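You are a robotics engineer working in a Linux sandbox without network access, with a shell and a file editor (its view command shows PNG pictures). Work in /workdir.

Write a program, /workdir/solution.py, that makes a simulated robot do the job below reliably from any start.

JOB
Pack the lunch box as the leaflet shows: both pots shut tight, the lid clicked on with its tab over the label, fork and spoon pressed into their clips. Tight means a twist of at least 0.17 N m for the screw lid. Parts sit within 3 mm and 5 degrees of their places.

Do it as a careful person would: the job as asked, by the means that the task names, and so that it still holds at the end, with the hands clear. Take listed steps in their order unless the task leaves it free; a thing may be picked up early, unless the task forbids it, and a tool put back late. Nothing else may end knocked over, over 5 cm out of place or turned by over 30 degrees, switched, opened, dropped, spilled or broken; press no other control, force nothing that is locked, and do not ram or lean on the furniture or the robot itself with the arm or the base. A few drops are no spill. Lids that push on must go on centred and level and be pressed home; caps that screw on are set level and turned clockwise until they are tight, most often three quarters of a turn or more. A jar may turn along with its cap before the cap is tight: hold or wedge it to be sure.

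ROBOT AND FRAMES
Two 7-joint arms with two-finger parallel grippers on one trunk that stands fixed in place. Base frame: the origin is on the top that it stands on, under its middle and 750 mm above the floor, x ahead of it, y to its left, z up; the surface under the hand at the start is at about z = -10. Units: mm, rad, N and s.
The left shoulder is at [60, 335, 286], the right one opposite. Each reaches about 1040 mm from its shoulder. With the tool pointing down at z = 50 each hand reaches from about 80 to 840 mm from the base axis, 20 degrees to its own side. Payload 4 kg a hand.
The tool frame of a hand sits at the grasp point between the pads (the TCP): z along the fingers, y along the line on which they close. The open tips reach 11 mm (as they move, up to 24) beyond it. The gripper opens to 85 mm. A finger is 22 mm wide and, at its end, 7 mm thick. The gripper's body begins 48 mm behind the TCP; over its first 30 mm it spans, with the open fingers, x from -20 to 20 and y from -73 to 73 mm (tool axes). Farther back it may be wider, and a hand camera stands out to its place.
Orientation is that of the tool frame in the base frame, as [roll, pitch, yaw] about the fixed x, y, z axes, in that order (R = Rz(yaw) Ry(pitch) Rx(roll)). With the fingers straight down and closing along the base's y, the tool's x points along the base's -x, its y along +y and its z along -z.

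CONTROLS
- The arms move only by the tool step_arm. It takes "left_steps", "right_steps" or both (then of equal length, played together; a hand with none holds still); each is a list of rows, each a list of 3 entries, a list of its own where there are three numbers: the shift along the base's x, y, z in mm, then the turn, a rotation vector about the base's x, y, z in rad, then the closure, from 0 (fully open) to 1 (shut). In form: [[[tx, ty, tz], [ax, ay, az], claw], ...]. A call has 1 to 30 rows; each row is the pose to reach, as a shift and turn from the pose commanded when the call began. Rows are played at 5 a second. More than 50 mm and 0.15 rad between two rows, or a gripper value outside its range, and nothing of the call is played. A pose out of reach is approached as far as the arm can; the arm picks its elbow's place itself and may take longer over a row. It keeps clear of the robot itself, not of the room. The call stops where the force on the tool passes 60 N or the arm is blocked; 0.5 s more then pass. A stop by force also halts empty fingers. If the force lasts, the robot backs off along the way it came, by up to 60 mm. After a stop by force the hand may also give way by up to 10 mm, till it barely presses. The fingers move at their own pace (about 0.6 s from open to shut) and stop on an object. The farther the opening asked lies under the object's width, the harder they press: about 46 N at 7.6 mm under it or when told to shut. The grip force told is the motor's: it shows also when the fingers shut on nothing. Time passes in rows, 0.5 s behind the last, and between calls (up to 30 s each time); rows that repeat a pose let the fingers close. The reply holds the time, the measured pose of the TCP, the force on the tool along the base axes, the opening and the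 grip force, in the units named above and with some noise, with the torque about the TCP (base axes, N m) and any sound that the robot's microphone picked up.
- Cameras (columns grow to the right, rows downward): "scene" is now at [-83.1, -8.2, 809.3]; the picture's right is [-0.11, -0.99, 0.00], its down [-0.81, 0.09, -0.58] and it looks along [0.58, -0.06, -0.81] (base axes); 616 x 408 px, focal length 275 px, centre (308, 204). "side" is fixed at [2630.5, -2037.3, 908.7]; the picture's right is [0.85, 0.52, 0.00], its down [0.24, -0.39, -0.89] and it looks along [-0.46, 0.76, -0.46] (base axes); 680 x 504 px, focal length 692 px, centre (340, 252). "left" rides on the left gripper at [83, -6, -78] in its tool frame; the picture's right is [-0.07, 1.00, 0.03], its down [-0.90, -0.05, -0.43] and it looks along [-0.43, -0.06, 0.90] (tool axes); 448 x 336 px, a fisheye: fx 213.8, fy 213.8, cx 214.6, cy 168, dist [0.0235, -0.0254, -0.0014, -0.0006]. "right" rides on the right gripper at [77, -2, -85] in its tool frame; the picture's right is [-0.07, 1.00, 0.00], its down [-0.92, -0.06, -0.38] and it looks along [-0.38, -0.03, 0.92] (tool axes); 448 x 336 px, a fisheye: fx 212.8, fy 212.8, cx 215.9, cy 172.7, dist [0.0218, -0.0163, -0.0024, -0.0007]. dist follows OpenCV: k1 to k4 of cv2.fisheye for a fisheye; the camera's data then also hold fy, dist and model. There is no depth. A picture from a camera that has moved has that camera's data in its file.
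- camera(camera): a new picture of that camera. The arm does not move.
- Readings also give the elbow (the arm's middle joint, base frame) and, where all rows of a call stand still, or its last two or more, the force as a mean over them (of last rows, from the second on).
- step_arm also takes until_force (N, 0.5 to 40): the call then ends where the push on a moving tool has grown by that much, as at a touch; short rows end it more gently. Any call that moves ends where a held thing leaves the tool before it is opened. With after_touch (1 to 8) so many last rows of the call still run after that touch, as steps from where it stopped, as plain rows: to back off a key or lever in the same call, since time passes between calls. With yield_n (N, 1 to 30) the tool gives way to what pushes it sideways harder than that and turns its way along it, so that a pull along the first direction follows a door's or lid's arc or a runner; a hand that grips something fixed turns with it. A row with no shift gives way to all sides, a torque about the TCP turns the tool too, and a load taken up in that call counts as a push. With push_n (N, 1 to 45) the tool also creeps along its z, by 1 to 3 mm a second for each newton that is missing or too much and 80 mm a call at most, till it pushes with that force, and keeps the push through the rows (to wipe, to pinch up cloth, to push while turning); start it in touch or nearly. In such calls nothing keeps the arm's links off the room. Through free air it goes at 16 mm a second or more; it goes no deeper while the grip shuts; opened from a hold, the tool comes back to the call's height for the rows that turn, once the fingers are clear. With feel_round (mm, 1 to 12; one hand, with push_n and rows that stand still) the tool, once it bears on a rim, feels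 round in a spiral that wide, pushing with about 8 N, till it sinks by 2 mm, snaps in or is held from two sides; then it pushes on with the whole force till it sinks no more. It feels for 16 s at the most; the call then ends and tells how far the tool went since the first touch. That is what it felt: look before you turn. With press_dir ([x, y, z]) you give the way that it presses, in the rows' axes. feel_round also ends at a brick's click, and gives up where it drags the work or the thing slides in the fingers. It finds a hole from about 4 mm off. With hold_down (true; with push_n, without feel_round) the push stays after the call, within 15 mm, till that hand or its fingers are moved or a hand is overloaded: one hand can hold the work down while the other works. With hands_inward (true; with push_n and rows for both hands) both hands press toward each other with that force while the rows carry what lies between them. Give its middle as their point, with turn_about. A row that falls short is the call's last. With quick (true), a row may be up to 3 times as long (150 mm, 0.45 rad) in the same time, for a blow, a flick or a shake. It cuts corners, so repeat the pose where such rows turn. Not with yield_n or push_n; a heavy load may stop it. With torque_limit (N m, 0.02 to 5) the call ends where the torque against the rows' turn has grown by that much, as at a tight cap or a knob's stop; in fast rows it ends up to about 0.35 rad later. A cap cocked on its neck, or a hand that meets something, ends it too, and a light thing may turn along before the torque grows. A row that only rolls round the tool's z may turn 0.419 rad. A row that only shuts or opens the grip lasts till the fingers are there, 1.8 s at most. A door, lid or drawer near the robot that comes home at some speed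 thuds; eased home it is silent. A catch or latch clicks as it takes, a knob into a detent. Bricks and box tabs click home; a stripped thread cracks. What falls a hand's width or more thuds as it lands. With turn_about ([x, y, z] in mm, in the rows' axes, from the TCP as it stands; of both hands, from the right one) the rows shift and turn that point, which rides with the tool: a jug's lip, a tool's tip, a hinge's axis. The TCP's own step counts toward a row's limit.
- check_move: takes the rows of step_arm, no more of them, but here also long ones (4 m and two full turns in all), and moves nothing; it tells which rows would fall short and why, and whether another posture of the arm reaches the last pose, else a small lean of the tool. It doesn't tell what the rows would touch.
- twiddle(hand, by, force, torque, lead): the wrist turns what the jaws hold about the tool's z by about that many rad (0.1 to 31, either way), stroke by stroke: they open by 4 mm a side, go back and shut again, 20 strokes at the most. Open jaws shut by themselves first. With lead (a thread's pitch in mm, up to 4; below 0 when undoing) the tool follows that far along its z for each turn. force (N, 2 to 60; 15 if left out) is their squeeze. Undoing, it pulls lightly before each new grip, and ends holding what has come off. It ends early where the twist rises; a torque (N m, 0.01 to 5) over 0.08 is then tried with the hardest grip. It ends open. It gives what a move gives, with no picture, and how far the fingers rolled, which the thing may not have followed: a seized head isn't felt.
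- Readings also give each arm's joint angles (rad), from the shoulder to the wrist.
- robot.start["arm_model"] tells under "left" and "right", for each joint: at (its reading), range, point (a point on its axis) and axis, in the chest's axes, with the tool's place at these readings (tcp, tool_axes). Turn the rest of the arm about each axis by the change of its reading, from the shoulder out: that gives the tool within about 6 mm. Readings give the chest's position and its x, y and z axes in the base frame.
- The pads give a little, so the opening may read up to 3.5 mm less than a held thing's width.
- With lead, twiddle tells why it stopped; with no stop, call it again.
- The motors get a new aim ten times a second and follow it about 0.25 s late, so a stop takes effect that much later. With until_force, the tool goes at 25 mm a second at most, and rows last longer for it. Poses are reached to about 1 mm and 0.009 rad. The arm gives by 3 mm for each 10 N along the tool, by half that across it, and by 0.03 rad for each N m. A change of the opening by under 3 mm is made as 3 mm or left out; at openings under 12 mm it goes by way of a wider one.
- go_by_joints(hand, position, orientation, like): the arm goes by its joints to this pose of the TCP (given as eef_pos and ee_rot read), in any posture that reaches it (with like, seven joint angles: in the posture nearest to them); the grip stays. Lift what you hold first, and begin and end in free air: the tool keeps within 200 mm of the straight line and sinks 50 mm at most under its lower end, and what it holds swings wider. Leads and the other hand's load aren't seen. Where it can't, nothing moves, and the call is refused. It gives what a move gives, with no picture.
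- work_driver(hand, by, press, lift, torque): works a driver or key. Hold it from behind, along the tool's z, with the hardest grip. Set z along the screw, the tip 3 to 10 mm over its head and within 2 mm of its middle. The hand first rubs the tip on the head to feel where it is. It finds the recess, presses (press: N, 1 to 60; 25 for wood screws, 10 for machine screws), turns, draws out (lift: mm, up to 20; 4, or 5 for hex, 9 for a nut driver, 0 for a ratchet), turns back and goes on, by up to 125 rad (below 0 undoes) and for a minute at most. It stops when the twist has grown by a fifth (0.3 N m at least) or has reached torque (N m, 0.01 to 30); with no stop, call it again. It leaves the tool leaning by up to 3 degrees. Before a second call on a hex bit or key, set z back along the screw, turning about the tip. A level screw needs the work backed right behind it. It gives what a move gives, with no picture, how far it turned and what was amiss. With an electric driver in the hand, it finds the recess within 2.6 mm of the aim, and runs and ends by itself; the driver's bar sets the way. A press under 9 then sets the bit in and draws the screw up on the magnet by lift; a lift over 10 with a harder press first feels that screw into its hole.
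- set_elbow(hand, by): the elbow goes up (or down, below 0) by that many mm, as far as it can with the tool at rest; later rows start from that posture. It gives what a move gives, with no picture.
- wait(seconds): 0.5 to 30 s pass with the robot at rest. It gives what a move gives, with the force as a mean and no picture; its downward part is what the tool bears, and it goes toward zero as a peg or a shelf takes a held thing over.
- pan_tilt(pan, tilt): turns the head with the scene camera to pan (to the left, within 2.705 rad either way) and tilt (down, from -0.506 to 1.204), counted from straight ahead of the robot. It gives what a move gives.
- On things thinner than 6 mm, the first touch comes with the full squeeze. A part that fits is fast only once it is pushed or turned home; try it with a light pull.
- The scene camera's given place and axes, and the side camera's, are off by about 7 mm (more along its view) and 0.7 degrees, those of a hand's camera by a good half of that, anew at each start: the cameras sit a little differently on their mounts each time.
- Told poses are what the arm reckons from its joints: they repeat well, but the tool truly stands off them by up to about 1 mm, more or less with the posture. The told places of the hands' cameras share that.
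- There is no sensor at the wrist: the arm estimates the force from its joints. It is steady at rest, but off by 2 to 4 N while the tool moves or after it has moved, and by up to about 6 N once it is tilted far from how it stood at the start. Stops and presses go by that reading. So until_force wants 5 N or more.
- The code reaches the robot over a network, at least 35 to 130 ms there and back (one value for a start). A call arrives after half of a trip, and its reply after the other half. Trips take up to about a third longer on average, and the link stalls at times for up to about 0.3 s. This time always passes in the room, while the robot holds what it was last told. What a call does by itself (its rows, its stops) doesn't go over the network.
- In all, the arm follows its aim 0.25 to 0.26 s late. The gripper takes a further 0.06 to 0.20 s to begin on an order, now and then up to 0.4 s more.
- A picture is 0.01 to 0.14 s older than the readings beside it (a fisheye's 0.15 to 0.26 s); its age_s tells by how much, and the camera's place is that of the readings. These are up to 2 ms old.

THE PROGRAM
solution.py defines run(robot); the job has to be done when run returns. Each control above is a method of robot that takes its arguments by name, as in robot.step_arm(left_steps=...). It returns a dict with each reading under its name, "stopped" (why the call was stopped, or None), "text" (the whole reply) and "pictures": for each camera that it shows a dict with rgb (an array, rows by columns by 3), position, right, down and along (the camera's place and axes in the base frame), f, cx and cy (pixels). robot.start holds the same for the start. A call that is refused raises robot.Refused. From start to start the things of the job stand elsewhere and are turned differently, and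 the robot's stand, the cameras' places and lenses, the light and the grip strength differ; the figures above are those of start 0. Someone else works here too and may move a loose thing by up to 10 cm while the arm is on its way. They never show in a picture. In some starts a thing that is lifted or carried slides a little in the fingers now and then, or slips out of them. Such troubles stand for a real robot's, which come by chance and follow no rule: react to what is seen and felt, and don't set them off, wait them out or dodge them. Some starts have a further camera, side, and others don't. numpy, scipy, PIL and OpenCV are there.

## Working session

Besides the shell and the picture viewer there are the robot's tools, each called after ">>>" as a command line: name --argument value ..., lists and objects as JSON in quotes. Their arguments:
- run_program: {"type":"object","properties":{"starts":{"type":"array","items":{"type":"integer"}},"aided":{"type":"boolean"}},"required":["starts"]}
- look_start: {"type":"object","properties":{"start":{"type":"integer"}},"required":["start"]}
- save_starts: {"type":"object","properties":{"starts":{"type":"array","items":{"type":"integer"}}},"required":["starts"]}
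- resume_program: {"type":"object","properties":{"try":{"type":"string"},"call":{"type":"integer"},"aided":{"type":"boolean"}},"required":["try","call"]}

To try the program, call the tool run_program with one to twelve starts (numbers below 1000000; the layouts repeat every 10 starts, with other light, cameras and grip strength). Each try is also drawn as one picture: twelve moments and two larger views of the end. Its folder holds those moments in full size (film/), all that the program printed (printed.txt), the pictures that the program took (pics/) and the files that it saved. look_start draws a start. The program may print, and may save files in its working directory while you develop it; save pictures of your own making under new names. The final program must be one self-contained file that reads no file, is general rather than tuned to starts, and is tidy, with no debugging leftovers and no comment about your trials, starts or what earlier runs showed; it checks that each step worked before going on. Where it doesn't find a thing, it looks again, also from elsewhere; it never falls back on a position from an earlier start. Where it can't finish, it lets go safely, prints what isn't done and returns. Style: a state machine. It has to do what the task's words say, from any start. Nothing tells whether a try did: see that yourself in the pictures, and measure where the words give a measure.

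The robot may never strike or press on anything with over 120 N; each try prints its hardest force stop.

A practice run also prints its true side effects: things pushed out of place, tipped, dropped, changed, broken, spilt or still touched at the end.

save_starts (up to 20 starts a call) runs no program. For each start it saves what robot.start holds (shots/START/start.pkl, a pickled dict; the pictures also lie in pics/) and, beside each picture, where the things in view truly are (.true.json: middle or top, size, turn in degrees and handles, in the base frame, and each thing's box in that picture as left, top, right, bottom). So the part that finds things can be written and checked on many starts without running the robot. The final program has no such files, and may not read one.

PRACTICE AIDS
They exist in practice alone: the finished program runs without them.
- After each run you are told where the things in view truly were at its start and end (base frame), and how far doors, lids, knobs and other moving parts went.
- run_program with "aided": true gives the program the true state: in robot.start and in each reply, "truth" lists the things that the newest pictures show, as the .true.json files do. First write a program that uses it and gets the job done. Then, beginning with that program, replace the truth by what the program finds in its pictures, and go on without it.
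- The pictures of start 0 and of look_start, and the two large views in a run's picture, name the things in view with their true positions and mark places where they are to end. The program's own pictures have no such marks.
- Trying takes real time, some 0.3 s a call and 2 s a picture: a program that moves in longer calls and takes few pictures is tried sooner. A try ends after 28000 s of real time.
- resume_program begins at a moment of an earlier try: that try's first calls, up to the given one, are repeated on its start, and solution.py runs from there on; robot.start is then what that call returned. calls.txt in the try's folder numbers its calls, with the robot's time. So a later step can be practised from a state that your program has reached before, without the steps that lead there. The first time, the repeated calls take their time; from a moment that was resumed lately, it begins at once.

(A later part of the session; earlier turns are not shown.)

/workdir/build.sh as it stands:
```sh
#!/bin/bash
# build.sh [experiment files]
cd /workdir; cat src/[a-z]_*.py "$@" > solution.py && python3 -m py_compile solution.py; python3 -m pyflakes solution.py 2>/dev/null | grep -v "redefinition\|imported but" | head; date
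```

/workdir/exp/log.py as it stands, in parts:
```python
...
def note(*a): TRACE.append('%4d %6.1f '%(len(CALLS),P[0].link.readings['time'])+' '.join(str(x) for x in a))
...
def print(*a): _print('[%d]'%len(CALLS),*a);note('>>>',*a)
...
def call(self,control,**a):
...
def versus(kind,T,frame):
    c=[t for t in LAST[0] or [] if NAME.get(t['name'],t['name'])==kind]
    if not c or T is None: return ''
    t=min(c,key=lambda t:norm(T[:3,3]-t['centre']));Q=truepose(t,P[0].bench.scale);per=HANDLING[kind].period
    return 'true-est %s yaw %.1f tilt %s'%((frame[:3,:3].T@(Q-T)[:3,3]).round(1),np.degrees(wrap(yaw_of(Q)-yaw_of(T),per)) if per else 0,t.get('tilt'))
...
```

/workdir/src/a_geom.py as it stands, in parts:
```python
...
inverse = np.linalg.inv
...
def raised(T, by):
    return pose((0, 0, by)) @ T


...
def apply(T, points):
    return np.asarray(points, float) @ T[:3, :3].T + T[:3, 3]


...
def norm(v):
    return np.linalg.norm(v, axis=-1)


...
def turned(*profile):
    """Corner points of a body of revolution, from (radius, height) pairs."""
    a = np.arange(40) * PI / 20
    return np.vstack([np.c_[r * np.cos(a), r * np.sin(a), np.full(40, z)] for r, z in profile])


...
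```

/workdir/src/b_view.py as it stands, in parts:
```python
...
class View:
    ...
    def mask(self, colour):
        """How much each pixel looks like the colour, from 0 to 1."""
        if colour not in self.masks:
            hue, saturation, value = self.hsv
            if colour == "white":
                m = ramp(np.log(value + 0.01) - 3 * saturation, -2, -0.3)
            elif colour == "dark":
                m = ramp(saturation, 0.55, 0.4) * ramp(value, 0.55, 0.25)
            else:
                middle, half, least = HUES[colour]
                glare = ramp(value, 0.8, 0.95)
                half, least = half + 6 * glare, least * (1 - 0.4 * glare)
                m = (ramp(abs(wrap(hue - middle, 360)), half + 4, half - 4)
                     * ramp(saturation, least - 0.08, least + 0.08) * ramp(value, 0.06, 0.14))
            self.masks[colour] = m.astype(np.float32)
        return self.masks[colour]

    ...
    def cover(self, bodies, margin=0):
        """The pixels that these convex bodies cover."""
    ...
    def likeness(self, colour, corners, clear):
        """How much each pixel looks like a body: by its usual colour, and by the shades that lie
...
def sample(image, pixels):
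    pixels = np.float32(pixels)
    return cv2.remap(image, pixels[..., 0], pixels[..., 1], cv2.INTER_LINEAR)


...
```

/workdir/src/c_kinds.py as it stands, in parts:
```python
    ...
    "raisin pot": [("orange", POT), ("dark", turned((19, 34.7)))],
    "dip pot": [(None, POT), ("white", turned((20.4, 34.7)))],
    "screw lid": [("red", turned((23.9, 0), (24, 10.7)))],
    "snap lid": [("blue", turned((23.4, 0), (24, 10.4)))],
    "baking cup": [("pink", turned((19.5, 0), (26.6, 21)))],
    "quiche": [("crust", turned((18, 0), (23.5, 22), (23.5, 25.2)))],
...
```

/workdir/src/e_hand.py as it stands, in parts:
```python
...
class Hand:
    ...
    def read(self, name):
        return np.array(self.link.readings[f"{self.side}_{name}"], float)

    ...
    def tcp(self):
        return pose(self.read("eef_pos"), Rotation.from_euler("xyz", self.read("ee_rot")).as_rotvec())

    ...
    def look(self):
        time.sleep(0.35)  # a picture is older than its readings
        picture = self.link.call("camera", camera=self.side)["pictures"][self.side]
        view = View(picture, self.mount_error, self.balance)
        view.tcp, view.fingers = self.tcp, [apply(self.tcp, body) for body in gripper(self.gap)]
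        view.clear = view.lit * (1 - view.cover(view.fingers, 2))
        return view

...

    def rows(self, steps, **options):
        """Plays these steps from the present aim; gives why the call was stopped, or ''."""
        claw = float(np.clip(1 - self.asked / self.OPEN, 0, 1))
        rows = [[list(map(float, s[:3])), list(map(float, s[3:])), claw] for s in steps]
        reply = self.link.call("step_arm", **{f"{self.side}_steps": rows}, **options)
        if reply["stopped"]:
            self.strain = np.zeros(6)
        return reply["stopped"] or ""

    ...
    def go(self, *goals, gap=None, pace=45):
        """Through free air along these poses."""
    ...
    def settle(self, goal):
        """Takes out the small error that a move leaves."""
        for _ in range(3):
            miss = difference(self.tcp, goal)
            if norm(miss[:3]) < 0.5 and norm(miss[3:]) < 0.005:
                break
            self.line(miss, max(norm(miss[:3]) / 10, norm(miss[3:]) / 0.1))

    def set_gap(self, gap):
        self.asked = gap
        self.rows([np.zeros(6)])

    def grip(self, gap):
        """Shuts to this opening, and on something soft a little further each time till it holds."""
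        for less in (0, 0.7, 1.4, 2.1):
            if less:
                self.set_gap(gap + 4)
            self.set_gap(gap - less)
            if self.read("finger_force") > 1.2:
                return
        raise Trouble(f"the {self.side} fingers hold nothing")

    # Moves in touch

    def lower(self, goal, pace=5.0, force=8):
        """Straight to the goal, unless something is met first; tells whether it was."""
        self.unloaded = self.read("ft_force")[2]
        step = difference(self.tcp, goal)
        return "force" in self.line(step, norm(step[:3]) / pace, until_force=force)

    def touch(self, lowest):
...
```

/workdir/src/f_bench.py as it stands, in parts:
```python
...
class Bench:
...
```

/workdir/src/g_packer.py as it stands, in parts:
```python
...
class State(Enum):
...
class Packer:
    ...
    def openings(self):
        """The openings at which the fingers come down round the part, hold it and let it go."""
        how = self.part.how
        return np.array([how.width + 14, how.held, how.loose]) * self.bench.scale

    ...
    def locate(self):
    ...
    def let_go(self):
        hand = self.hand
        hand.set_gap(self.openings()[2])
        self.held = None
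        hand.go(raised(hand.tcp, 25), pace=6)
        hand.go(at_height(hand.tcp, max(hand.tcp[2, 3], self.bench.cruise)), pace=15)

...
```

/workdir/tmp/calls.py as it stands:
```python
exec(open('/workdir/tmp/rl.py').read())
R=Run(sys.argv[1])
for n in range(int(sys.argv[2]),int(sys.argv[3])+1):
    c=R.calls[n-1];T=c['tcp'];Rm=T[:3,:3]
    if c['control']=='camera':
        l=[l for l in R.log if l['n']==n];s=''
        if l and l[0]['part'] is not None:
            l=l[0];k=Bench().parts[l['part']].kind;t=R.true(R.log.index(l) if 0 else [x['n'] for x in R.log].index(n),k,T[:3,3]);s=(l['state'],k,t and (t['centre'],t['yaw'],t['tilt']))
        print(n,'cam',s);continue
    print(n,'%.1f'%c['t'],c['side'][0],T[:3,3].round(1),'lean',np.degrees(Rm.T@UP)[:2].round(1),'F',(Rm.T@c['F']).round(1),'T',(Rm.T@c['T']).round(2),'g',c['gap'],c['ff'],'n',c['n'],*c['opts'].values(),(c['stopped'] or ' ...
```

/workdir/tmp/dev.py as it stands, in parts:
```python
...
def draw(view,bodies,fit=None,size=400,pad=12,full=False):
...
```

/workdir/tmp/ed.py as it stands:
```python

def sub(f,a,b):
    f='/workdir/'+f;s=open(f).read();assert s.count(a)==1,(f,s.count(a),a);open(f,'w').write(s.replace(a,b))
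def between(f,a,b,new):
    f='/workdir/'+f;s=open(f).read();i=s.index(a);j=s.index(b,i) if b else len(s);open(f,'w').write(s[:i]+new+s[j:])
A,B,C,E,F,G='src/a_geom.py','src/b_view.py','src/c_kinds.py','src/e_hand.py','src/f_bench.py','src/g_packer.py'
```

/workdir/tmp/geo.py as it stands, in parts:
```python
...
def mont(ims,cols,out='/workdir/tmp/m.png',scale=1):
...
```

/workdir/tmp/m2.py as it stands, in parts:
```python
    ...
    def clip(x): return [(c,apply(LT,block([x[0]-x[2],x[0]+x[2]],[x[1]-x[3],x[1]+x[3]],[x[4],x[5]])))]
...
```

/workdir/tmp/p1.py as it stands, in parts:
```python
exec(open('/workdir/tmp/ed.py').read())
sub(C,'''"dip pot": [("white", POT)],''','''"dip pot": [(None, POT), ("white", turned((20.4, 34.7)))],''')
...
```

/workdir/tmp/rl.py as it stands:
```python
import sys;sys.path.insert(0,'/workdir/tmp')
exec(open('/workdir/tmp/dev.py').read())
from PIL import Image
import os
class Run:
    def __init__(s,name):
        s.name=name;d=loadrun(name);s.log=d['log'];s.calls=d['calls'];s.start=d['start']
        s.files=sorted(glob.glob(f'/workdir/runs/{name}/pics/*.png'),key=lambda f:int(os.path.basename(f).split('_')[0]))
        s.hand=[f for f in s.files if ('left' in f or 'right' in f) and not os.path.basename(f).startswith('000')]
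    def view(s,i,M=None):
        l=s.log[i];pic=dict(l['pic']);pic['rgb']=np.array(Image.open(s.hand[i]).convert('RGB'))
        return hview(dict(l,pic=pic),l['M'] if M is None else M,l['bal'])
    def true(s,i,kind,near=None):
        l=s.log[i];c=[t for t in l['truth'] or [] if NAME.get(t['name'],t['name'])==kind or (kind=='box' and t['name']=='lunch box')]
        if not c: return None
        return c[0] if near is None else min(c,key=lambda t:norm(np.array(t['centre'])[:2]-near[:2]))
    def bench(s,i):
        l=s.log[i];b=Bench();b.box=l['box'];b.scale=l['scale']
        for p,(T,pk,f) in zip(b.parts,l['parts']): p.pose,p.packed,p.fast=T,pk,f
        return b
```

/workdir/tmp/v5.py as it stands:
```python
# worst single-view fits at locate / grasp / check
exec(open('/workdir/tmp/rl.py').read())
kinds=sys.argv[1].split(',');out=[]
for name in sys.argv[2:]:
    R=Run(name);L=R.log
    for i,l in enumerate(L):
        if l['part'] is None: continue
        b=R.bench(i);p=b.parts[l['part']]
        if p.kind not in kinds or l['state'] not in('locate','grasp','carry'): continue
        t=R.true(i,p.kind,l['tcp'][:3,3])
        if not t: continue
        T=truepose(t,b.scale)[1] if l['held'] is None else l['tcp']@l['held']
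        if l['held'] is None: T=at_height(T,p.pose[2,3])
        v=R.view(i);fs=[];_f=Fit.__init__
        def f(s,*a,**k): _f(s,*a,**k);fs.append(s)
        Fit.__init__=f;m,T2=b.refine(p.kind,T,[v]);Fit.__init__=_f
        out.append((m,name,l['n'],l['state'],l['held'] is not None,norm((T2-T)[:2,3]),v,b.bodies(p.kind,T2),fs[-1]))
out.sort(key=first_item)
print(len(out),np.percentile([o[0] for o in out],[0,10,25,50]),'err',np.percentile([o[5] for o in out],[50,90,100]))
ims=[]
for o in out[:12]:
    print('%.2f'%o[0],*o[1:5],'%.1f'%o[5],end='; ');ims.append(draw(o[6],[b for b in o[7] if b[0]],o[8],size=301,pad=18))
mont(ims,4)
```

View /workdir/tmp/m.png

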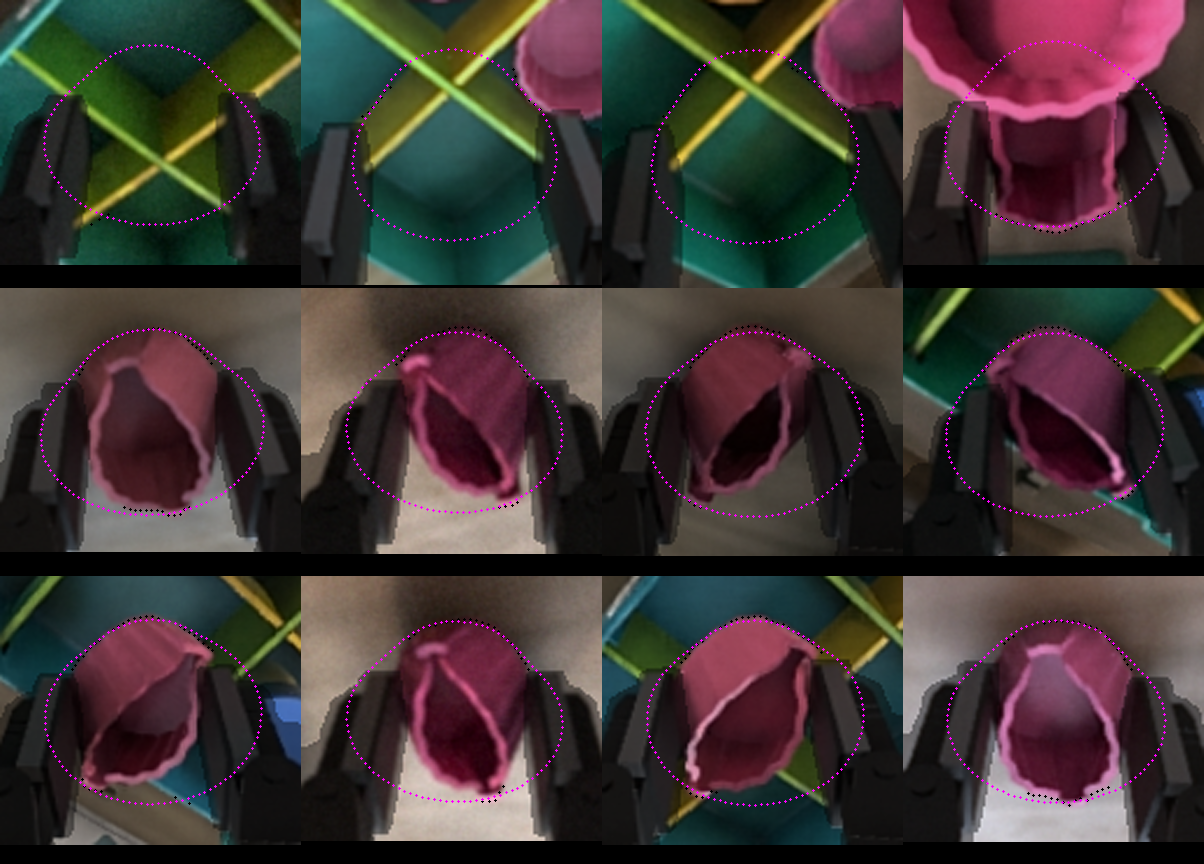

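```bash
cd /workdir && cat > tmp/p2.py <<'EOF'
exec(open('/workdir/tmp/ed.py').read())
between(E,"    def rows(self, steps, **options):","        reply = self.link.call(\"step_arm\"",'''    def rows(self, steps, gaps=None, **options):
        """Plays these steps from the present aim; gives why the call was stopped, or ''."""
        gaps = [self.asked] * len(steps) if gaps is None else gaps
        rows = [[list(map(float, step[:3])), list(map(float, step[3:])), float(np.clip(1 - gap / self.OPEN, 0, 1))]
                for step, gap in zip(steps, gaps)]
        self.asked = gaps[-1]
''')
between(E,"    def set_gap(self, gap):","    # Moves in touch",'''    def set_gap(self, gap):
        self.rows([np.zeros(6)], [gap])

    def grip(self, gap):
        """Shuts to this opening in the smallest steps that the gripper makes."""
        gaps = np.arange(gap, max(self.asked - 3, gap + 1), 3.2)[::-1]
        self.rows(np.zeros((len(gaps), 6)), gaps)

''')
sub(C,'''turned((23.9, 0), (24, 10.7))''','''turned((24, 0), (24, 11.2))''')
sub(C,'''turned((23.4, 0), (24, 10.4))''','''turned((23.5, 0), (24, 11.3))''')
sub(C,'''turned((19.5, 0), (26.6, 21))''','''turned((19.5, 0), (26.7, 21.3))''')
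EOF
python tmp/p2.py
cat > exp/soft.py <<'EOF'

def choose(self):
    b=self.bench
    plan=[(7,(48,45,42),6),(8,(47,44,41,38),10),(9,(44,43,42),18),(10,(43,41.5,40),15),(4,(42,40,38),25),(3,(43,41,39),25),(12,(48,47,46),18),(11,(50,49,47.5),16)]
    for k,asks,tips in plan:
        self.part=p=b.parts[k];p.how=p.how._replace(tips=tips)
        if self.locate() is not State.GRASP: continue
        h=self.hand;wide=self.openings()[0];T=self.taken_at
        h.go(raised(T,30),gap=wide,pace=15);h.settle(raised(T,30));h.go(T,pace=6);h.settle(T);self.state='soft'
        for a in asks:
            t0=self.link.readings['time'];h.grip(a*b.scale);s='%s ask %.1f t%.1f: %.1f/%.1f'%(p.kind,a,self.link.readings['time']-t0,h.gap/b.scale,h.read('finger_force'))
            self.link.call('wait',seconds=1);s+=' %.1f/%.1f'%(h.gap/b.scale,h.read('finger_force'))
            h.go(raised(T,6),pace=4);s+=' up %.1f/%.1f'%(h.gap/b.scale,h.read('finger_force'));h.look()
            s+=' '+versus(p.kind,h.tcp@inverse(T)@p.pose,h.tcp)
            h.go(T,pace=4);h.set_gap(wide-6);note('@',s)
        self.let_go()
    return State.FINISH
Packer.choose=choose
EOF
./build.sh exp/log.py exp/soft.py; python -c "import solution"
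```

```text
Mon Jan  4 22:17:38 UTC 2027
```

>>> run_program --starts '[0,3,7]' --aided true

```text
start 0: the program ran to its end; ended at 506 s after 327 calls; force stops 0; side effects: lb quiche2 broken; picture: runs/020_start0/film.png
truly, at the start (base frame, mm): long divider middle [362.0, -115.0, 21.0], turned -71.0 degrees; short divider middle [607.0, -220.0, 21.0], turned 76.0 degrees; short divider middle [596.0, -10.0, 21.0], turned -85.0 degrees; dip pot middle [364.0, 30.0, 19.0], turned 94.0 degrees; raisin pot middle [422.0, 194.0, 19.0], turned -100.0 degrees; baking cup middle [517.0, 42.0, 13.0], turned 94.0 degrees; mini quiche middle [580.0, 109.0, 15.0], turned -102.0 degrees; baking cup middle [511.0, 125.0, 13.0], turned 94.0 degrees; mini quiche middle [368.0, 102.0, 15.0], turned -149.0 degrees; clementine middle [483.0, 206.0, 21.0], turned 29.0 degrees; ice pack middle [349.0, 205.0, 14.0], turned -12.0 degrees; snap lid middle [422.0, 49.0, 7.0], turned -153.0 degrees; screw lid middle [438.0, 110.0, 7.0], turned 60.0 degrees; lunch box lid middle [460.0, -374.0, 16.0], turned -86.0 degrees; lunch fork middle [574.0, -384.0, 13.0], turned -76.0 degrees; lunch spoon middle [628.0, -373.0, 13.0], turned 94.0 degrees
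truly, at the end (base frame, mm): long divider middle [362.0, -115.0, 21.0], turned -71.0 degrees; short divider middle [607.0, -220.0, 21.0], turned 76.0 degrees; short divider middle [596.0, -10.0, 21.0], turned -85.0 degrees; dip pot middle [365.0, 30.0, 19.0], turned 94.0 degrees; raisin pot middle [422.0, 194.0, 19.0], turned -101.0 degrees; baking cup middle [519.0, 40.0, 13.0], turned 95.0 degrees; mini quiche middle [581.0, 109.0, 15.0], turned -103.0 degrees; baking cup middle [511.0, 125.0, 13.0], turned 102.0 degrees; mini quiche middle [369.0, 102.0, 15.0], turned -149.0 degrees; clementine middle [485.0, 206.0, 21.0], turned 29.0 degrees; ice pack middle [349.0, 205.0, 14.0], turned -12.0 degrees; snap lid middle [422.0, 49.0, 7.0], turned -153.0 degrees; screw lid middle [438.0, 110.0, 7.0], turned 60.0 degrees; lunch box lid middle [460.0, -374.0, 16.0], turned -86.0 degrees; lunch fork middle [574.0, -384.0, 13.0], turned -76.0 degrees; lunch spoon middle [628.0, -373.0, 13.0], turned 94.0 degrees
[327] Not done: long divider, short divider, short divider, raisin pot, dip pot, screw lid, snap lid, baking cup, baking cup, quiche, quiche, ice pack, clementine, box lid, fork, spoon

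start 3: the program ran to its end; ended at 485 s after 319 calls; force stops 0; side effects: none; picture: runs/020_start3/film.png
truly, at the start (base frame, mm): long divider middle [348.0, -66.0, 23.0], turned -87.0 degrees; short divider middle [604.0, -157.0, 23.0], turned 109.0 degrees; short divider middle [592.0, 25.0, 23.0], turned 117.0 degrees; dip pot middle [433.0, 273.0, 21.0], turned 133.0 degrees; raisin pot middle [517.0, 298.0, 21.0], turned 26.0 degrees; baking cup middle [512.0, 119.0, 14.0], turned 93.0 degrees; mini quiche middle [360.0, 193.0, 16.0], turned -42.0 degrees; baking cup middle [508.0, 206.0, 14.0], turned 93.0 degrees; mini quiche middle [351.0, 127.0, 16.0], turned 63.0 degrees; clementine middle [349.0, 278.0, 23.0], turned 179.0 degrees; ice pack middle [586.0, 210.0, 16.0], turned 54.0 degrees; snap lid middle [444.0, 188.0, 9.0], turned -160.0 degrees; screw lid middle [414.0, 100.0, 9.0], turned -90.0 degrees; lunch box lid middle [436.0, -345.0, 18.0], turned -91.0 degrees; lunch fork middle [552.0, -339.0, 14.0], turned -95.0 degrees; lunch spoon middle [614.0, -332.0, 15.0], turned 84.0 degrees
truly, at the end (base frame, mm): long divider middle [348.0, -66.0, 23.0], turned -87.0 degrees; short divider middle [604.0, -157.0, 23.0], turned 109.0 degrees; short divider middle [592.0, 25.0, 23.0], turned 117.0 degrees; dip pot middle [432.0, 272.0, 21.0], turned 133.0 degrees; raisin pot middle [517.0, 299.0, 21.0], turned 27.0 degrees; baking cup middle [513.0, 119.0, 14.0], turned 91.0 degrees; mini quiche middle [360.0, 194.0, 16.0], turned -43.0 degrees; baking cup middle [507.0, 207.0, 14.0], turned 89.0 degrees; mini quiche middle [352.0, 128.0, 16.0], turned 63.0 degrees; clementine middle [349.0, 277.0, 23.0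], turned 179.0 degrees; ice pack middle [586.0, 210.0, 16.0], turned 54.0 degrees; snap lid middle [444.0, 188.0, 9.0], turned -160.0 degrees; screw lid middle [414.0, 100.0, 9.0], turned -90.0 degrees; lunch box lid middle [436.0, -345.0, 18.0], turned -91.0 degrees; lunch fork middle [552.0, -339.0, 14.0], turned -95.0 degrees; lunch spoon middle [614.0, -332.0, 15.0], turned 84.0 degrees
[319] Not done: long divider, short divider, short divider, raisin pot, dip pot, screw lid, snap lid, baking cup, baking cup, quiche, quiche, ice pack, clementine, box lid, fork, spoon

start 7: the program ran to its end; ended at 506 s after 324 calls; force stops 0; side effects: lb dip broken; lb quiche2 broken; picture: runs/020_start7/film.png
truly, at the start (base frame, mm): long divider middle [332.0, -60.0, 25.0], turned -86.0 degrees; short divider middle [600.0, -119.0, 25.0], turned -73.0 degrees; short divider middle [584.0, 47.0, 25.0], turned -58.0 degrees; dip pot middle [354.0, 110.0, 24.0], turned 37.0 degrees; raisin pot middle [459.0, 330.0, 24.0], turned 132.0 degrees; baking cup middle [493.0, 146.0, 17.0], turned 96.0 degrees; mini quiche middle [571.0, 245.0, 19.0], turned -143.0 degrees; baking cup middle [484.0, 232.0, 17.0], turned 96.0 degrees; mini quiche middle [319.0, 308.0, 19.0], turned 173.0 degrees; clementine middle [319.0, 234.0, 26.0], turned -167.0 degrees; ice pack middle [397.0, 321.0, 18.0], turned 103.0 degrees; snap lid middle [428.0, 133.0, 11.0], turned 33.0 degrees; screw lid middle [417.0, 201.0, 11.0], turned 175.0 degrees; lunch box lid middle [446.0, -287.0, 20.0], turned 86.0 degrees; lunch fork middle [582.0, -279.0, 17.0], turned -83.0 degrees; lunch spoon middle [620.0, -280.0, 17.0], turned 96.0 degrees
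truly, at the end (base frame, mm): long divider middle [332.0, -60.0, 25.0], turned -86.0 degrees; short divider middle [600.0, -119.0, 25.0], turned -73.0 degrees; short divider middle [584.0, 47.0, 25.0], turned -58.0 degrees; dip pot middle [354.0, 111.0, 24.0], turned 37.0 degrees; raisin pot middle [460.0, 330.0, 24.0], turned 132.0 degrees; baking cup middle [494.0, 146.0, 17.0], turned 98.0 degrees; mini quiche middle [573.0, 245.0, 19.0], turned -143.0 degrees; baking cup middle [486.0, 231.0, 17.0], turned 93.0 degrees; mini quiche middle [320.0, 309.0, 19.0], turned 173.0 degrees; clementine middle [319.0, 234.0, 26.0], turned -168.0 degrees; ice pack middle [397.0, 321.0, 18.0], turned 103.0 degrees; snap lid middle [428.0, 133.0, 11.0], turned 33.0 degrees; screw lid middle [417.0, 201.0, 11.0], turned 175.0 degrees; lunch box lid middle [446.0, -287.0, 20.0], turned 86.0 degrees; lunch fork middle [582.0, -279.0, 17.0], turned -83.0 degrees; lunch spoon middle [620.0, -280.0, 17.0], turned 96.0 degrees
[324] Not done: long divider, short divider, short divider, raisin pot, dip pot, screw lid, snap lid, baking cup, baking cup, quiche, quiche, ice pack, clementine, box lid, fork, spoon
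```

```bash
cd /workdir; for s in 0 3 7; do echo "== $s"; grep -E "@|heard|>>>" runs/020_start$s/trace.txt | sed 's/true-est//; s/yaw [-0-9.]* //; s/  */ /g' | cut -d' ' -f4- | cut -c1-110; done
```

```text
== 0
@ baking cup ask 48.0 t2.0: 47.9/0.1 47.9/0.0 up 47.9/0.1 [-0.8 0.5 5.9] tilt 0
@ baking cup ask 45.0 t6.3: 45.0/0.1 45.0/0.1 up 45.0/0.0 [-1.8 0.2 5.9] tilt 0
@ baking cup ask 42.0 t6.6: 41.9/0.3 41.9/0.0 up 41.9/0.0 [-0.8 0.8 -1.4] tilt 0
@ baking cup ask 47.0 t6.6: 46.3/0.2 46.3/0.1 up 46.3/0.0 [-1.2 0.6 5.4] tilt 0
@ baking cup ask 44.0 t2.2: 43.5/0.3 43.5/0.1 up 43.5/0.3 [-0.8 0.1 4.4] tilt 1
@ baking cup ask 41.0 t6.8: 40.4/0.3 40.4/0.1 up 40.4/0.7 [-0. 0.4 -0.8] tilt 0
@ baking cup ask 38.0 t7.1: 37.5/0.2 37.5/0.3 up 37.5/0.1 [ 0.4 0.5 -2.5] tilt 1
@ quiche ask 44.0 t1.8: 43.9/3.9 43.5/2.8 up 43.5/2.4 [0.2 0.9 0. ] tilt 1
@ quiche ask 43.0 t1.8: 43.9/2.9 43.9/3.9 up 43.9/3.0 [0.1 0.4 1. ] tilt 0
@ quiche ask 42.0 t1.4: 42.8/3.7 43.0/4.3 up 42.8/3.7 [0.4 0.1 0.5] tilt 0
@ quiche ask 43.0 t1.6: 43.5/3.1 43.5/2.9 up 43.5/2.8 [-0.6 0.3 -0.2] tilt 0
@ quiche ask 41.5 t1.5: 42.4/5.3 42.4/5.5 up 42.4/4.6 [-0.3 0.8 1. ] tilt 0
@ quiche ask 40.0 t1.6: 37.5/28.2 41.0/1.9 up 41.0/2.7 [-0.9 0.2 -0.3] tilt 0
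@ dip pot ask 42.0 t1.6: 43.0/2.6 43.0/2.9 up 43.0/3.2 [-0.4 -0.4 0.5] tilt 1
@ dip pot ask 40.0 t1.4: 42.4/8.4 42.4/7.4 up 42.4/7.2 [-1.5 -1. 0.1] tilt 0
@ dip pot ask 38.0 t1.8: 42.4/16.8 42.4/16.3 up 42.4/16.8 [-0.9 -1.3 -0.8] tilt 1
@ raisin pot ask 43.0 t1.9: 44.3/4.1 44.3/3.8 up 44.3/4.2 [-0.5 -0.9 -0.7] tilt 0
@ raisin pot ask 41.0 t1.4: 43.9/18.1 43.9/17.4 up 43.9/17.7 [ 0.3 -0.9 0.1] tilt 0
@ raisin pot ask 39.0 t1.6: 43.5/16.9 43.5/16.5 up 43.5/17.3 [-0.4 -0.2 0.1] tilt 0
@ clementine ask 48.0 t1.6: 48.3/1.8 48.3/1.6 up 48.3/1.1 [-1. 0.6 -0.6] tilt 1
@ clementine ask 47.0 t1.4: 47.9/3.7 48.3/3.1 up 47.9/3.1 [-1.4 0.7 -1.2] tilt 0
@ clementine ask 46.0 t1.4: 47.4/5.8 47.4/6.1 up 47.4/6.1 [-0.8 -0.1 0. ] tilt 1
@ ice pack ask 50.0 t1.8: 51.2/4.4 51.2/4.5 up 51.2/4.7 [-1.3 -0. 0.2] tilt 1
@ ice pack ask 49.0 t1.2: 51.2/17.4 51.2/16.5 up 51.2/16.6 [-1.6 0.1 0.6] tilt 0
@ ice pack ask 47.5 t1.4: 51.2/16.2 51.2/16.7 up 51.2/16.3 [-1.3 0.3 -0.7] tilt 0
>>> Not done: long divider, short divider, short divider, raisin pot, dip pot, screw lid, snap lid, baking cup
== 3
@ baking cup ask 48.0 t2.9: 46.6/0.0 46.6/0.1 up 46.6/0.1 [-1. 0.5 4.4] tilt 0
@ baking cup ask 45.0 t2.8: 43.2/0.0 45.9/0.1 up 45.9/0.1 [-0.7 0.5 5.7] tilt 0
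@ baking cup ask 42.0 t7.0: 39.4/0.1 39.4/0.4 up 39.4/0.1 [-0.7 0.1 -2.5] tilt 0
@ baking cup ask 47.0 t2.7: 47.4/0.0 47.4/0.1 up 47.4/0.1 [-0.1 0. 5.7] tilt 0
@ baking cup ask 44.0 t2.7: 43.9/0.0 43.9/0.0 up 43.9/0.0 [-0.4 0.2 4.9] tilt 1
@ baking cup ask 41.0 t2.7: 41.1/0.1 41.1/0.0 up 41.1/0.1 [ 0.2 0.9 -3.3] tilt 0
@ baking cup ask 38.0 t3.1: 38.4/0.4 38.4/0.5 up 38.4/0.1 [ 0.2 0.4 -3.2] tilt 0
@ quiche ask 44.0 t1.8: 43.9/4.4 43.9/4.0 up 43.7/3.5 [ 0.2 0.5 -0. ] tilt 0
@ quiche ask 43.0 t1.4: 43.2/5.3 43.2/5.0 up 42.9/5.0 [-0.3 -0.2 1.1] tilt 0
@ quiche ask 42.0 t1.7: 41.7/8.6 41.7/8.9 up 41.7/8.4 [0.1 0.5 0.3] tilt 0
@ quiche ask 43.0 t2.0: 42.9/5.7 42.9/5.7 up 42.9/5.0 [ 1.8 -0. 0.5] tilt 0
@ quiche ask 41.5 t2.4: 43.2/3.0 43.2/3.5 up 43.2/3.0 [ 2. -0.8 -0.8] tilt 0
@ quiche ask 40.0 t2.4: 42.1/4.8 41.1/5.4 up 41.1/5.4 [ 2.1 -0.3 -0. ] tilt 1
@ dip pot ask 42.0 t1.8: 41.7/0.4 41.7/0.1 up 41.7/0.1 [ 0.9 -0.6 4.5] tilt 0
@ dip pot ask 40.0 t1.6: 39.8/6.8 39.8/6.5 up 39.8/6.3 [0.2 0.4 0.6] tilt 0
@ dip pot ask 38.0 t3.1: 39.1/1.9 39.1/1.9 up 38.6/1.6 [-0.1 0.7 0.5] tilt 0
@ raisin pot ask 43.0 t1.7: 43.2/0.7 43.2/1.1 up 42.9/0.0 [-0.4 0.7 5.1] tilt 0
@ raisin pot ask 41.0 t1.4: 41.7/14.0 40.6/36.6 up 40.6/0.1 [ 0.3 -0. 5.9] tilt 0
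@ raisin pot ask 39.0 t1.9: 43.9/29.5 43.9/29.2 up 43.9/29.1 [ 0.8 0.5 -1. ] tilt 0
@ clementine ask 48.0 t1.6: 48.2/1.1 48.2/0.8 up 48.2/1.5 [-0.5 0.1 -1.6] tilt 0
@ clementine ask 47.0 t1.4: 45.5/35.3 47.8/3.2 up 47.8/2.8 [-0.7 0.2 -0.8] tilt 1
@ clementine ask 46.0 t1.6: 47.0/8.6 47.0/7.8 up 47.0/7.4 [ 0. 0.5 -0.7] tilt 0
@ ice pack ask 50.0 t1.7: 51.2/2.6 51.2/2.3 up 51.2/2.1 [ 0.2 -0. 0.3] tilt 0
@ ice pack ask 49.0 t1.7: 50.8/16.1 50.8/16.4 up 50.8/16.8 [ 0. -0.3 -0.3] tilt 1
@ ice pack ask 47.5 t1.6: 50.8/24.3 50.8/24.3 up 50.8/23.9 [ 0.1 -0.1 0. ] tilt 0
>>> Not done: long divider, short divider, short divider, raisin pot, dip pot, screw lid, snap lid, baking cup
== 7
@ baking cup ask 48.0 t2.4: 48.0/0.0 48.0/0.1 up 48.0/0.1 [-0.7 0.6 5.2] tilt 0
@ baking cup ask 45.0 t1.9: 43.4/0.0 43.4/0.1 up 43.4/0.0 [ 1.2 -0.5 3.9] tilt 4
@ baking cup ask 42.0 t6.8: 42.0/0.1 42.0/0.0 up 42.0/0.1 [1.8 0.3 2.1] tilt 1
@ baking cup ask 47.0 t2.5: 47.5/0.1 47.5/0.1 up 47.5/0.1 [-1.2 0. 5.8] tilt 0
@ baking cup ask 44.0 t6.6: 42.0/0.2 42.0/0.3 up 42.0/0.0 [0.1 0.2 0.1] tilt 2
@ baking cup ask 41.0 t11.5: 39.2/0.0 39.2/0.3 up 39.2/0.3 [-0.3 -0.1 -1.6] tilt 0
@ baking cup ask 38.0 t12.1: 36.7/1.2 36.7/0.8 up 36.7/0.7 [-0.3 0.5 -2. ] tilt 2
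@ quiche ask 44.0 t1.7: 43.8/3.2 43.8/2.5 up 43.8/2.1 [ 0.1 0.4 -0.5] tilt 0
@ quiche ask 43.0 t1.4: 42.0/4.6 42.4/5.1 up 42.4/3.5 [-0.4 -0.2 1.5] tilt 1
@ quiche ask 42.0 t2.0: 43.4/0.1 42.7/0.9 up 42.7/1.5 [ 0.6 0. -0.4] tilt 1
@ quiche ask 43.0 t2.4: 43.2/0.4 43.4/0.9 up 43.4/0.9 [-0.7 0.2 -0.4] tilt 0
@ quiche ask 41.5 t1.5: 42.4/2.2 42.4/1.7 up 42.4/2.7 [ 0. -0.2 -0.4] tilt 0
@ quiche ask 40.0 t2.1: 41.3/0.3 41.3/0.9 up 41.3/1.2 [-0.6 0.5 0.2] tilt 0
@ dip pot ask 42.0 t1.5: 42.7/2.8 42.7/2.6 up 42.7/2.4 [-1.7 -0.1 0.2] tilt 0
@ dip pot ask 40.0 t1.6: 40.9/4.8 40.9/4.7 up 40.9/4.3 [-0.7 0.5 0.6] tilt 1
! heard: crack
@ dip pot ask 38.0 t1.8: 37.3/41.1 39.0/34.2 up 39.2/12.0 [-0.5 -0.6 -0. ] tilt 0
@ raisin pot ask 43.0 t1.7: 42.7/0.3 42.7/0.2 up 42.7/0.1 [1.5 0.5 4.4] tilt 0
@ raisin pot ask 41.0 t6.2: 41.3/0.3 41.3/0.5 up 41.3/0.1 [0.6 0.2 4. ] tilt 0
@ raisin pot ask 39.0 t6.6: 40.4/39.0 40.4/28.9 up 40.4/5.8 [1.8 0.3 3.7] tilt 0
@ clementine ask 48.0 t1.8: 48.5/1.0 48.5/0.7 up 48.5/1.2 [-0.8 0.6 -1.1] tilt 0
@ clementine ask 47.0 t1.4: 45.7/34.8 48.0/2.7 up 48.0/2.4 [-0.1 0.2 -0.2] tilt 0
@ clementine ask 46.0 t1.9: 47.7/6.1 47.7/6.4 up 47.7/5.9 [-0.5 -0.6 -1.2] tilt 0
@ ice pack ask 50.0 t1.6: 50.8/1.7 50.8/1.8 up 50.8/1.7 [ 0.1 -0.1 -1.4] tilt 0
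@ ice pack ask 49.0 t1.3: 50.8/18.2 50.8/17.8 up 50.8/17.2 [ 0.4 0.1 -1.2] tilt 1
@ ice pack ask 47.5 t1.5: 50.8/22.1 50.8/21.4 up 50.8/21.8 [-0.2 -0.1 0.8] tilt 1
>>> Not done: long divider, short divider, short divider, raisin pot, dip pot, screw lid, snap lid, baking cup
```

```bash
cd /workdir && cat > tmp/v6.py <<'EOF'
exec(open('/workdir/tmp/rl.py').read())
for name in sys.argv[1:]:
    R=Run(name);L=R.log;s=name+': '
    for i,l in enumerate(L):
        if l['state']=='carry' and L[i-1]['state']=='grasp':
            k=Bench().parts[l['part']].kind
            a,b=R.true(i-1,k,L[i-1]['tcp'][:3,3]),R.true(i,k,l['tcp'][:3,3])
            if not a or not b: s+=k[:3]+'? ';continue
            d=apply(inverse(l['tcp']),b['centre'])-apply(inverse(L[i-1]['tcp']),a['centre'])
            s+=('%s%s t%d '%(k[:3],d.round(0),b['tilt']) if norm(d)>2.2 or abs(b['tilt']-a['tilt'])>2 else '. ')
    print(s)
EOF
python tmp/v6.py 016_start{0,11,3,6} 017_start{0,1,11,2,4,7,8} 019_start{0,1,2,4,5,7,8,9} 2>&1 | cut -c1-260
```

```text
016_start0: . . . . . . . 
016_start11: . . . . . . . . . qui[-209.  236.   72.] t0 qui[-211.  233.   69.] t0 qui[-211.  232.   70.] t0 qui[-210.  233.   71.] t0 qui[-211.  232.   70.] t0 qui[-210.  232.   72.] t0 qui[ 241. -270.   72.] t0 qui[-232. -201.   72.] t0 qui[-212.  235.   70.
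016_start3: . . . . . . . bak[-0. -1.  2.] t1 . . . . . ice[-32. -18.  21.] t0 
016_start6: . . sho[0. 1. 3.] t3 . . . . . . qui[-1.  0.  2.] t3 . qui[-9. 52. 65.] t0 . 
017_start0: . 
017_start1: . 
017_start11: . 
017_start2: lon[-17. 123.  72.] t1 
017_start4: . 
017_start7: . 
017_start8: . 
019_start0: . . . . . . . . bak[ 1. -1.  3.] t7 . qui[ 1. -2.  2.] t0 . . . box[ 2. -2. -0.] t0 . . 
019_start1: . . . . 
019_start2: . . . . . . . . bak[ 0. -0.  2.] t4 qui[ -71. -229.   70.] t0 . . . . . . . 
019_start4: . . . . . . . bak[-3.  1.  0.] t1 . qui[-1.  1. -2.] t0 qui[38. -2. 65.] t0 
019_start5: . . . . 
019_start7: . . . . . . . . . . . 
019_start8: . . . . . . . bak[-114. -130.   75.] t0 bak[ 1. -1.  2.] t3 . . . 
019_start9: . . . . . . . . . . . . . . . . 
```

```bash
cd /workdir && cat > tmp/v7.py <<'EOF'
exec(open('/workdir/tmp/rl.py').read())
for name in sys.argv[1:]:
    R=Run(name);s=name+': '
    for n,c in enumerate(R.calls):
        if 'until_force' in c['opts'] and c['stopped']:
            p=[q for q in R.calls[:n] if q['side']==c['side']][-1]
            s+='%d:%.1f%s '%(n+1,c['F'][2]-p['F'][2],'' if 'force' in c['stopped'] else '?')
    print(s)
print(set(c['stopped'][20:] for c in R.calls if c['stopped']))
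EOF
python tmp/v7.py 019_start{0,4,8}; python tmp/calls.py 019_start4 176 181 | cut -c1-170;python tmp/calls.py 019_start8 179 183 | cut -c1-170
```

```text
019_start0: 19:0.9 39:0.6 89:0.7 127:1.6 164:1.5 265:1.9 283:2.4 294:0.8 307:3.4 321:1.5 331:1.0 339:1.6 358:0.8 390:2.9 408:1.9 426:2.7 657:-0.6 729:-0.4 737:0.2 754:0.0 790:0.7 807:1.3 844:1.8 863:-0.4 
019_start4: 19:1.2 38:0.6 89:0.2 124:0.9 132:2.1 163:0.0 180:1.9 290:0.8 308:1.4 324:0.5 338:0.5 352:2.0 367:0.1 382:0.6 392:-2.8 401:0.2 422:0.9 456:-1.4 477:2.0 
019_start8: 19:1.3 39:-0.4 89:0.3 126:1.0 163:2.2 182:-0.5 242:1.3 313:1.0 332:0.3 346:0.7 359:0.0 373:2.4 384:1.7 393:1.3 413:2.5 450:1.9 468:1.7 599:0.5 
{"ight hand): the force on the tool changed by as much as was asked; the commanded pose now lies on the row's line, as far along as the tool got", 'ght hand): the held thing left the tool; the commanded pose is now the measured one', 'ght hand): the torque grew by the amount asked; the commanded pose is now the measured one', "ght hand): the force on the tool changed by as much as was asked; the commanded pose now lies on the row's line, as far along as the tool got", 'ft hand): the held thing left the tool; the commanded pose is now the measured one', "eft hand): the force on the tool changed by as much as was asked; the commanded pose now lies on the row's line, as far along as the tool got", "ft hand): the force on the tool changed by as much as was asked; the commanded pose now lies on the row's line, as far along as the tool got"}
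176 cam ('locate', 'raisin pot', ([316.0, 160.0, 21.0], 21.0, 0))
177 327.6 r [314.  160.7 114.5] lean [-0.1  0.1] F [-0.3  3.3  0.8] T [ 0.37  0.18 -0.12] g 84.8 0.1 n 3  
178 cam ('locate', 'raisin pot', ([316.0, 160.0, 21.0], 21.0, 0))
179 330.0 r [315.6 159.2  69.6] lean [-0.1 -0. ] F [0.4 2.7 1.1] T [ 0.34 -0.14 -0.27] g 58.8 0.1 n 5  
180 331.7 r [315.2 159.4  58.2] lean [ 0.3 -0.1] F [-0.2  1.8 -0.8] T [ 0.13 -0.01 -0.19] g 58.8 0.0 n 5 6 row 5 (right hand): the force on the tool changed 
181 333.4 r [315.3 159.5 115. ] lean [ 0.4 -0.1] F [0.2 1.7 0.5] T [ 0.27 -0.09  0.07] g 58.8 0.1 n 5  
179 313.5 l [366.5 339.6  73. ] lean [ 0.3 -0.1] F [0.3 1.5 0.5] T [0.19 0.13 0.08] g 60.4 0.1 n 1  
180 314.4 l [366.  338.5  72.8] lean [ 0.  -0.1] F [-0.5  0.6  0.8] T [0.06 0.28 0.07] g 60.4 0.1 n 1  
181 315.2 l [365.5 339.8  72.4] lean [ 0.  -0.1] F [0.3 1.  0.8] T [0.07 0.21 0.12] g 60.4 0.1 n 1  
182 316.8 l [367.3 338.8  61. ] lean [0.1 0.2] F [0.8 0.4 1.3] T [0.12 0.04 0.09] g 60.4 0.0 n 5 6 row 5 (left hand): the force on the tool changed  
183 318.4 l [366.9 339.3 117.9] lean [0.2 0.1] F [ 0.2  1.4 -0.4] T [0.12 0.05 0.23] g 60.4 0.0 n 5  
```

```bash
cd /workdir && grep -n "locate\|grasp" runs/019_start4/trace.txt | sed -n 7,10p | cut -c1-150; grep -n "locate\|grasp" runs/019_start8/trace.txt | sed -n 7,10p | cut -c1-150; cat > tmp/show.py <<'EOF'
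exec(open('/workdir/tmp/rl.py').read())
ims=[]
for a in sys.argv[1:]:
    name,ns=a.split(':');R=Run(name)
    for n in ns.split(','):
        i=max(j for j,l in enumerate(R.log) if l['n']<=int(n));ims.append(draw(R.view(i),[],full=True,size=448))
mont(ims,3)
EOF
python tmp/show.py 019_start4:178,203,210 019_start8:176,205,212
```

```text
33: 178  327.6 locate right m 75 true-est [ 0.9  0.4 -0.4] yaw 0.0 tilt 0 gap 84.8 0.1 w 0.1
38: 204  396.5 locate right m 75 true-est [ 0.6  0.4 -0.4] yaw 0.0 tilt 0 gap 84.8 0.0 w 0.4
39: 215  407.6 grasp right m 69 true-est [ 0.6  0.4 -0.4] yaw 0.0 tilt 0 gap 41.2 26.8 w 0.4
45: 237  447.5 locate right m 72 true-est [-0.1 -0.1 -0.4] yaw 0.0 tilt 0 gap 84.8 0.0 w 0.0
32: 177  310.6 locate left m 57 true-est [ 0.8  0.2 -0.3] yaw 0.0 tilt 0 gap 85.1 0.0 w 0.1
37: 207  380.4 locate left m 65 true-est [ 1.5 -0.  -0.3] yaw 0.0 tilt 0 gap 85.1 0.1 w -0.0
38: 215  388.4 grasp left m 51 true-est [ 2.5 -0.2 -0.2] yaw 0.0 tilt 0 gap 41.4 31.3 w -0.0
47: 257  454.2 locate right m 85 true-est [ 0.2  0.8 -0.3] yaw 0.0 tilt 0 gap 85.1 0.1 w 0.1
```

View /workdir/tmp/m.png

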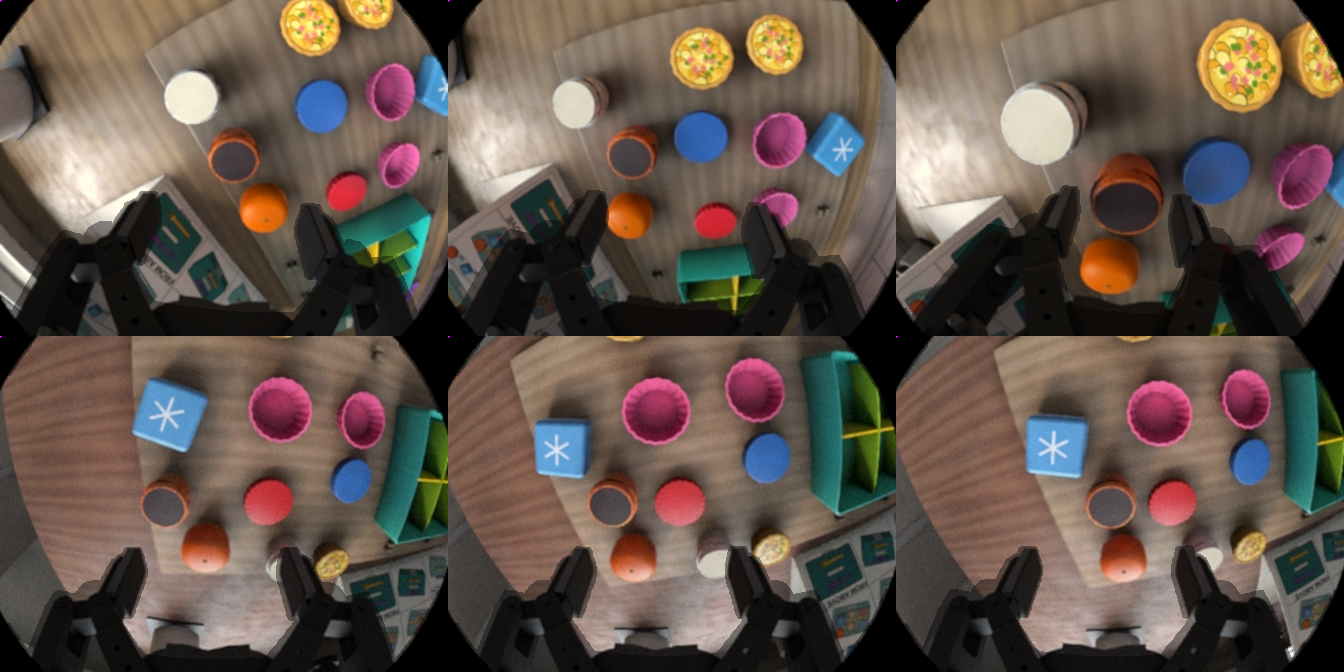

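```bash
cd /workdir && cat > tmp/p3.py <<'EOF'
exec(open('/workdir/tmp/ed.py').read())
between(B,"    def likeness(self, colour, corners, clear):","def sample(",'''    def likeness(self, colour, corners, clear):
        """How much each pixel looks like a body: by its usual colour, and by the shades that lie
        inside its outline rather than around it. Also gives how much of the inside has the colour."""
        inside, rim, wide = (self.cover([corners], margin) * clear > 0.5 for margin in (-2, 2, 14))
        own, other = (np.bincount(self.shades[area], minlength=37 * 6) / (area.sum() + 20)
                      for area in (inside, wide & ~rim))
        learnt = np.float32((own + 0.001) / (own + other + 0.002))[self.shades]
        pallor = WK * np.log(self.hsv[2] + 0.05) * (colour == "white")
        return self.mask(colour) + learnt * (WL if colour == "white" else 1) + pallor, self.mask(colour)[inside]


WK, WL = 4, 1


''')
EOF
python tmp/p3.py
for p in "0, 1" "4, 1" "6, 0.3" "10, 0.5"; do sed -i "s/^WK, WL = .*/WK, WL = $p/" src/b_view.py; echo "$p: $(python tmp/v5.py "dip pot" 019_start{0,1,2,4,5,7,8,9} 020_start3 016_start6| head -n 1)"; done
```

```text
0, 1: 60 [0.18 0.27 0.48 0.62] err [0.77 1.5  5.55]
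4, 1: 60 [0.25 0.73 0.77 0.9 ] err [0.62 1.45 2.25]
6, 0.3: 60 [0.23 0.73 0.77 0.9 ] err [0.57 1.42 2.25]
10, 0.5: 60 [0.25 0.72 0.78 0.91] err [0.57 1.42 2.25]
```

View /workdir/tmp/m.png

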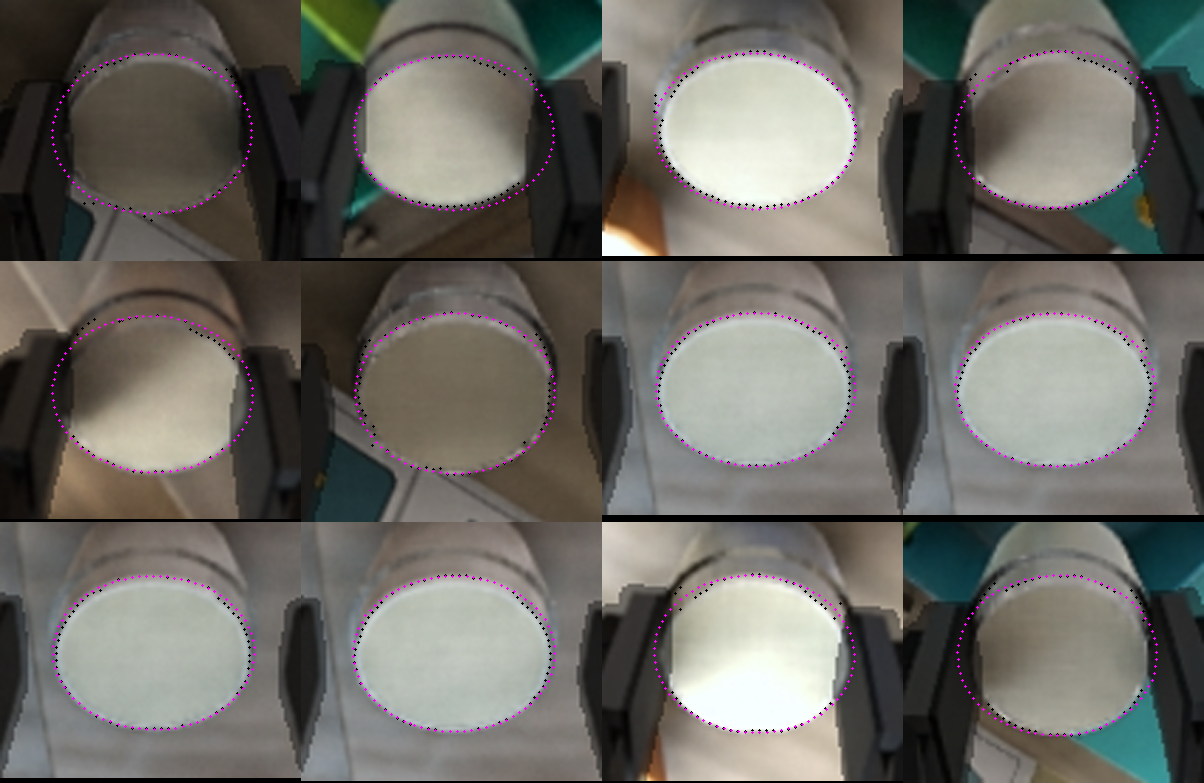

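```bash
cd /workdir && cat > tmp/p4.py <<'EOF'
exec(open('/workdir/tmp/ed.py').read())
between(B,"        pallor = WK","def sample(",'''        if colour == "white":
            learnt += 5 * np.log(self.hsv[2] + 0.05)
        return self.mask(colour) + learnt, self.mask(colour)[inside]


''')
sub(C,'("white", turned((20.4, 34.7)))','("white", turned((20, 35)))')
EOF
python tmp/p4.py; python tmp/v5.py "raisin pot,snap lid,ice pack" 019_start{0,1,2,4,5,7,8,9} 020_start3 016_start6
```

```text
103 [0.51 0.64 0.76 0.88] err [0.81 1.44 2.56]
0.51 019_start4 444 grasp True 1.0; 0.51 019_start9 603 grasp True 0.2; 0.51 019_start8 213 grasp False 1.2; 0.52 019_start8 215 grasp True 1.1; 0.54 019_start8 177 locate False 1.2; 0.56 019_start1 163 locate False 0.4; 0.58 019_start9 178 locate False 1.5; 0.60 019_start9 601 grasp False 1.0; 0.61 019_start8 175 locate False 0.7; 0.62 019_start9 180 locate False 1.1; 0.63 019_start8 207 locate False 1.8; 0.65 019_start9 184 grasp False 1.3; 
```

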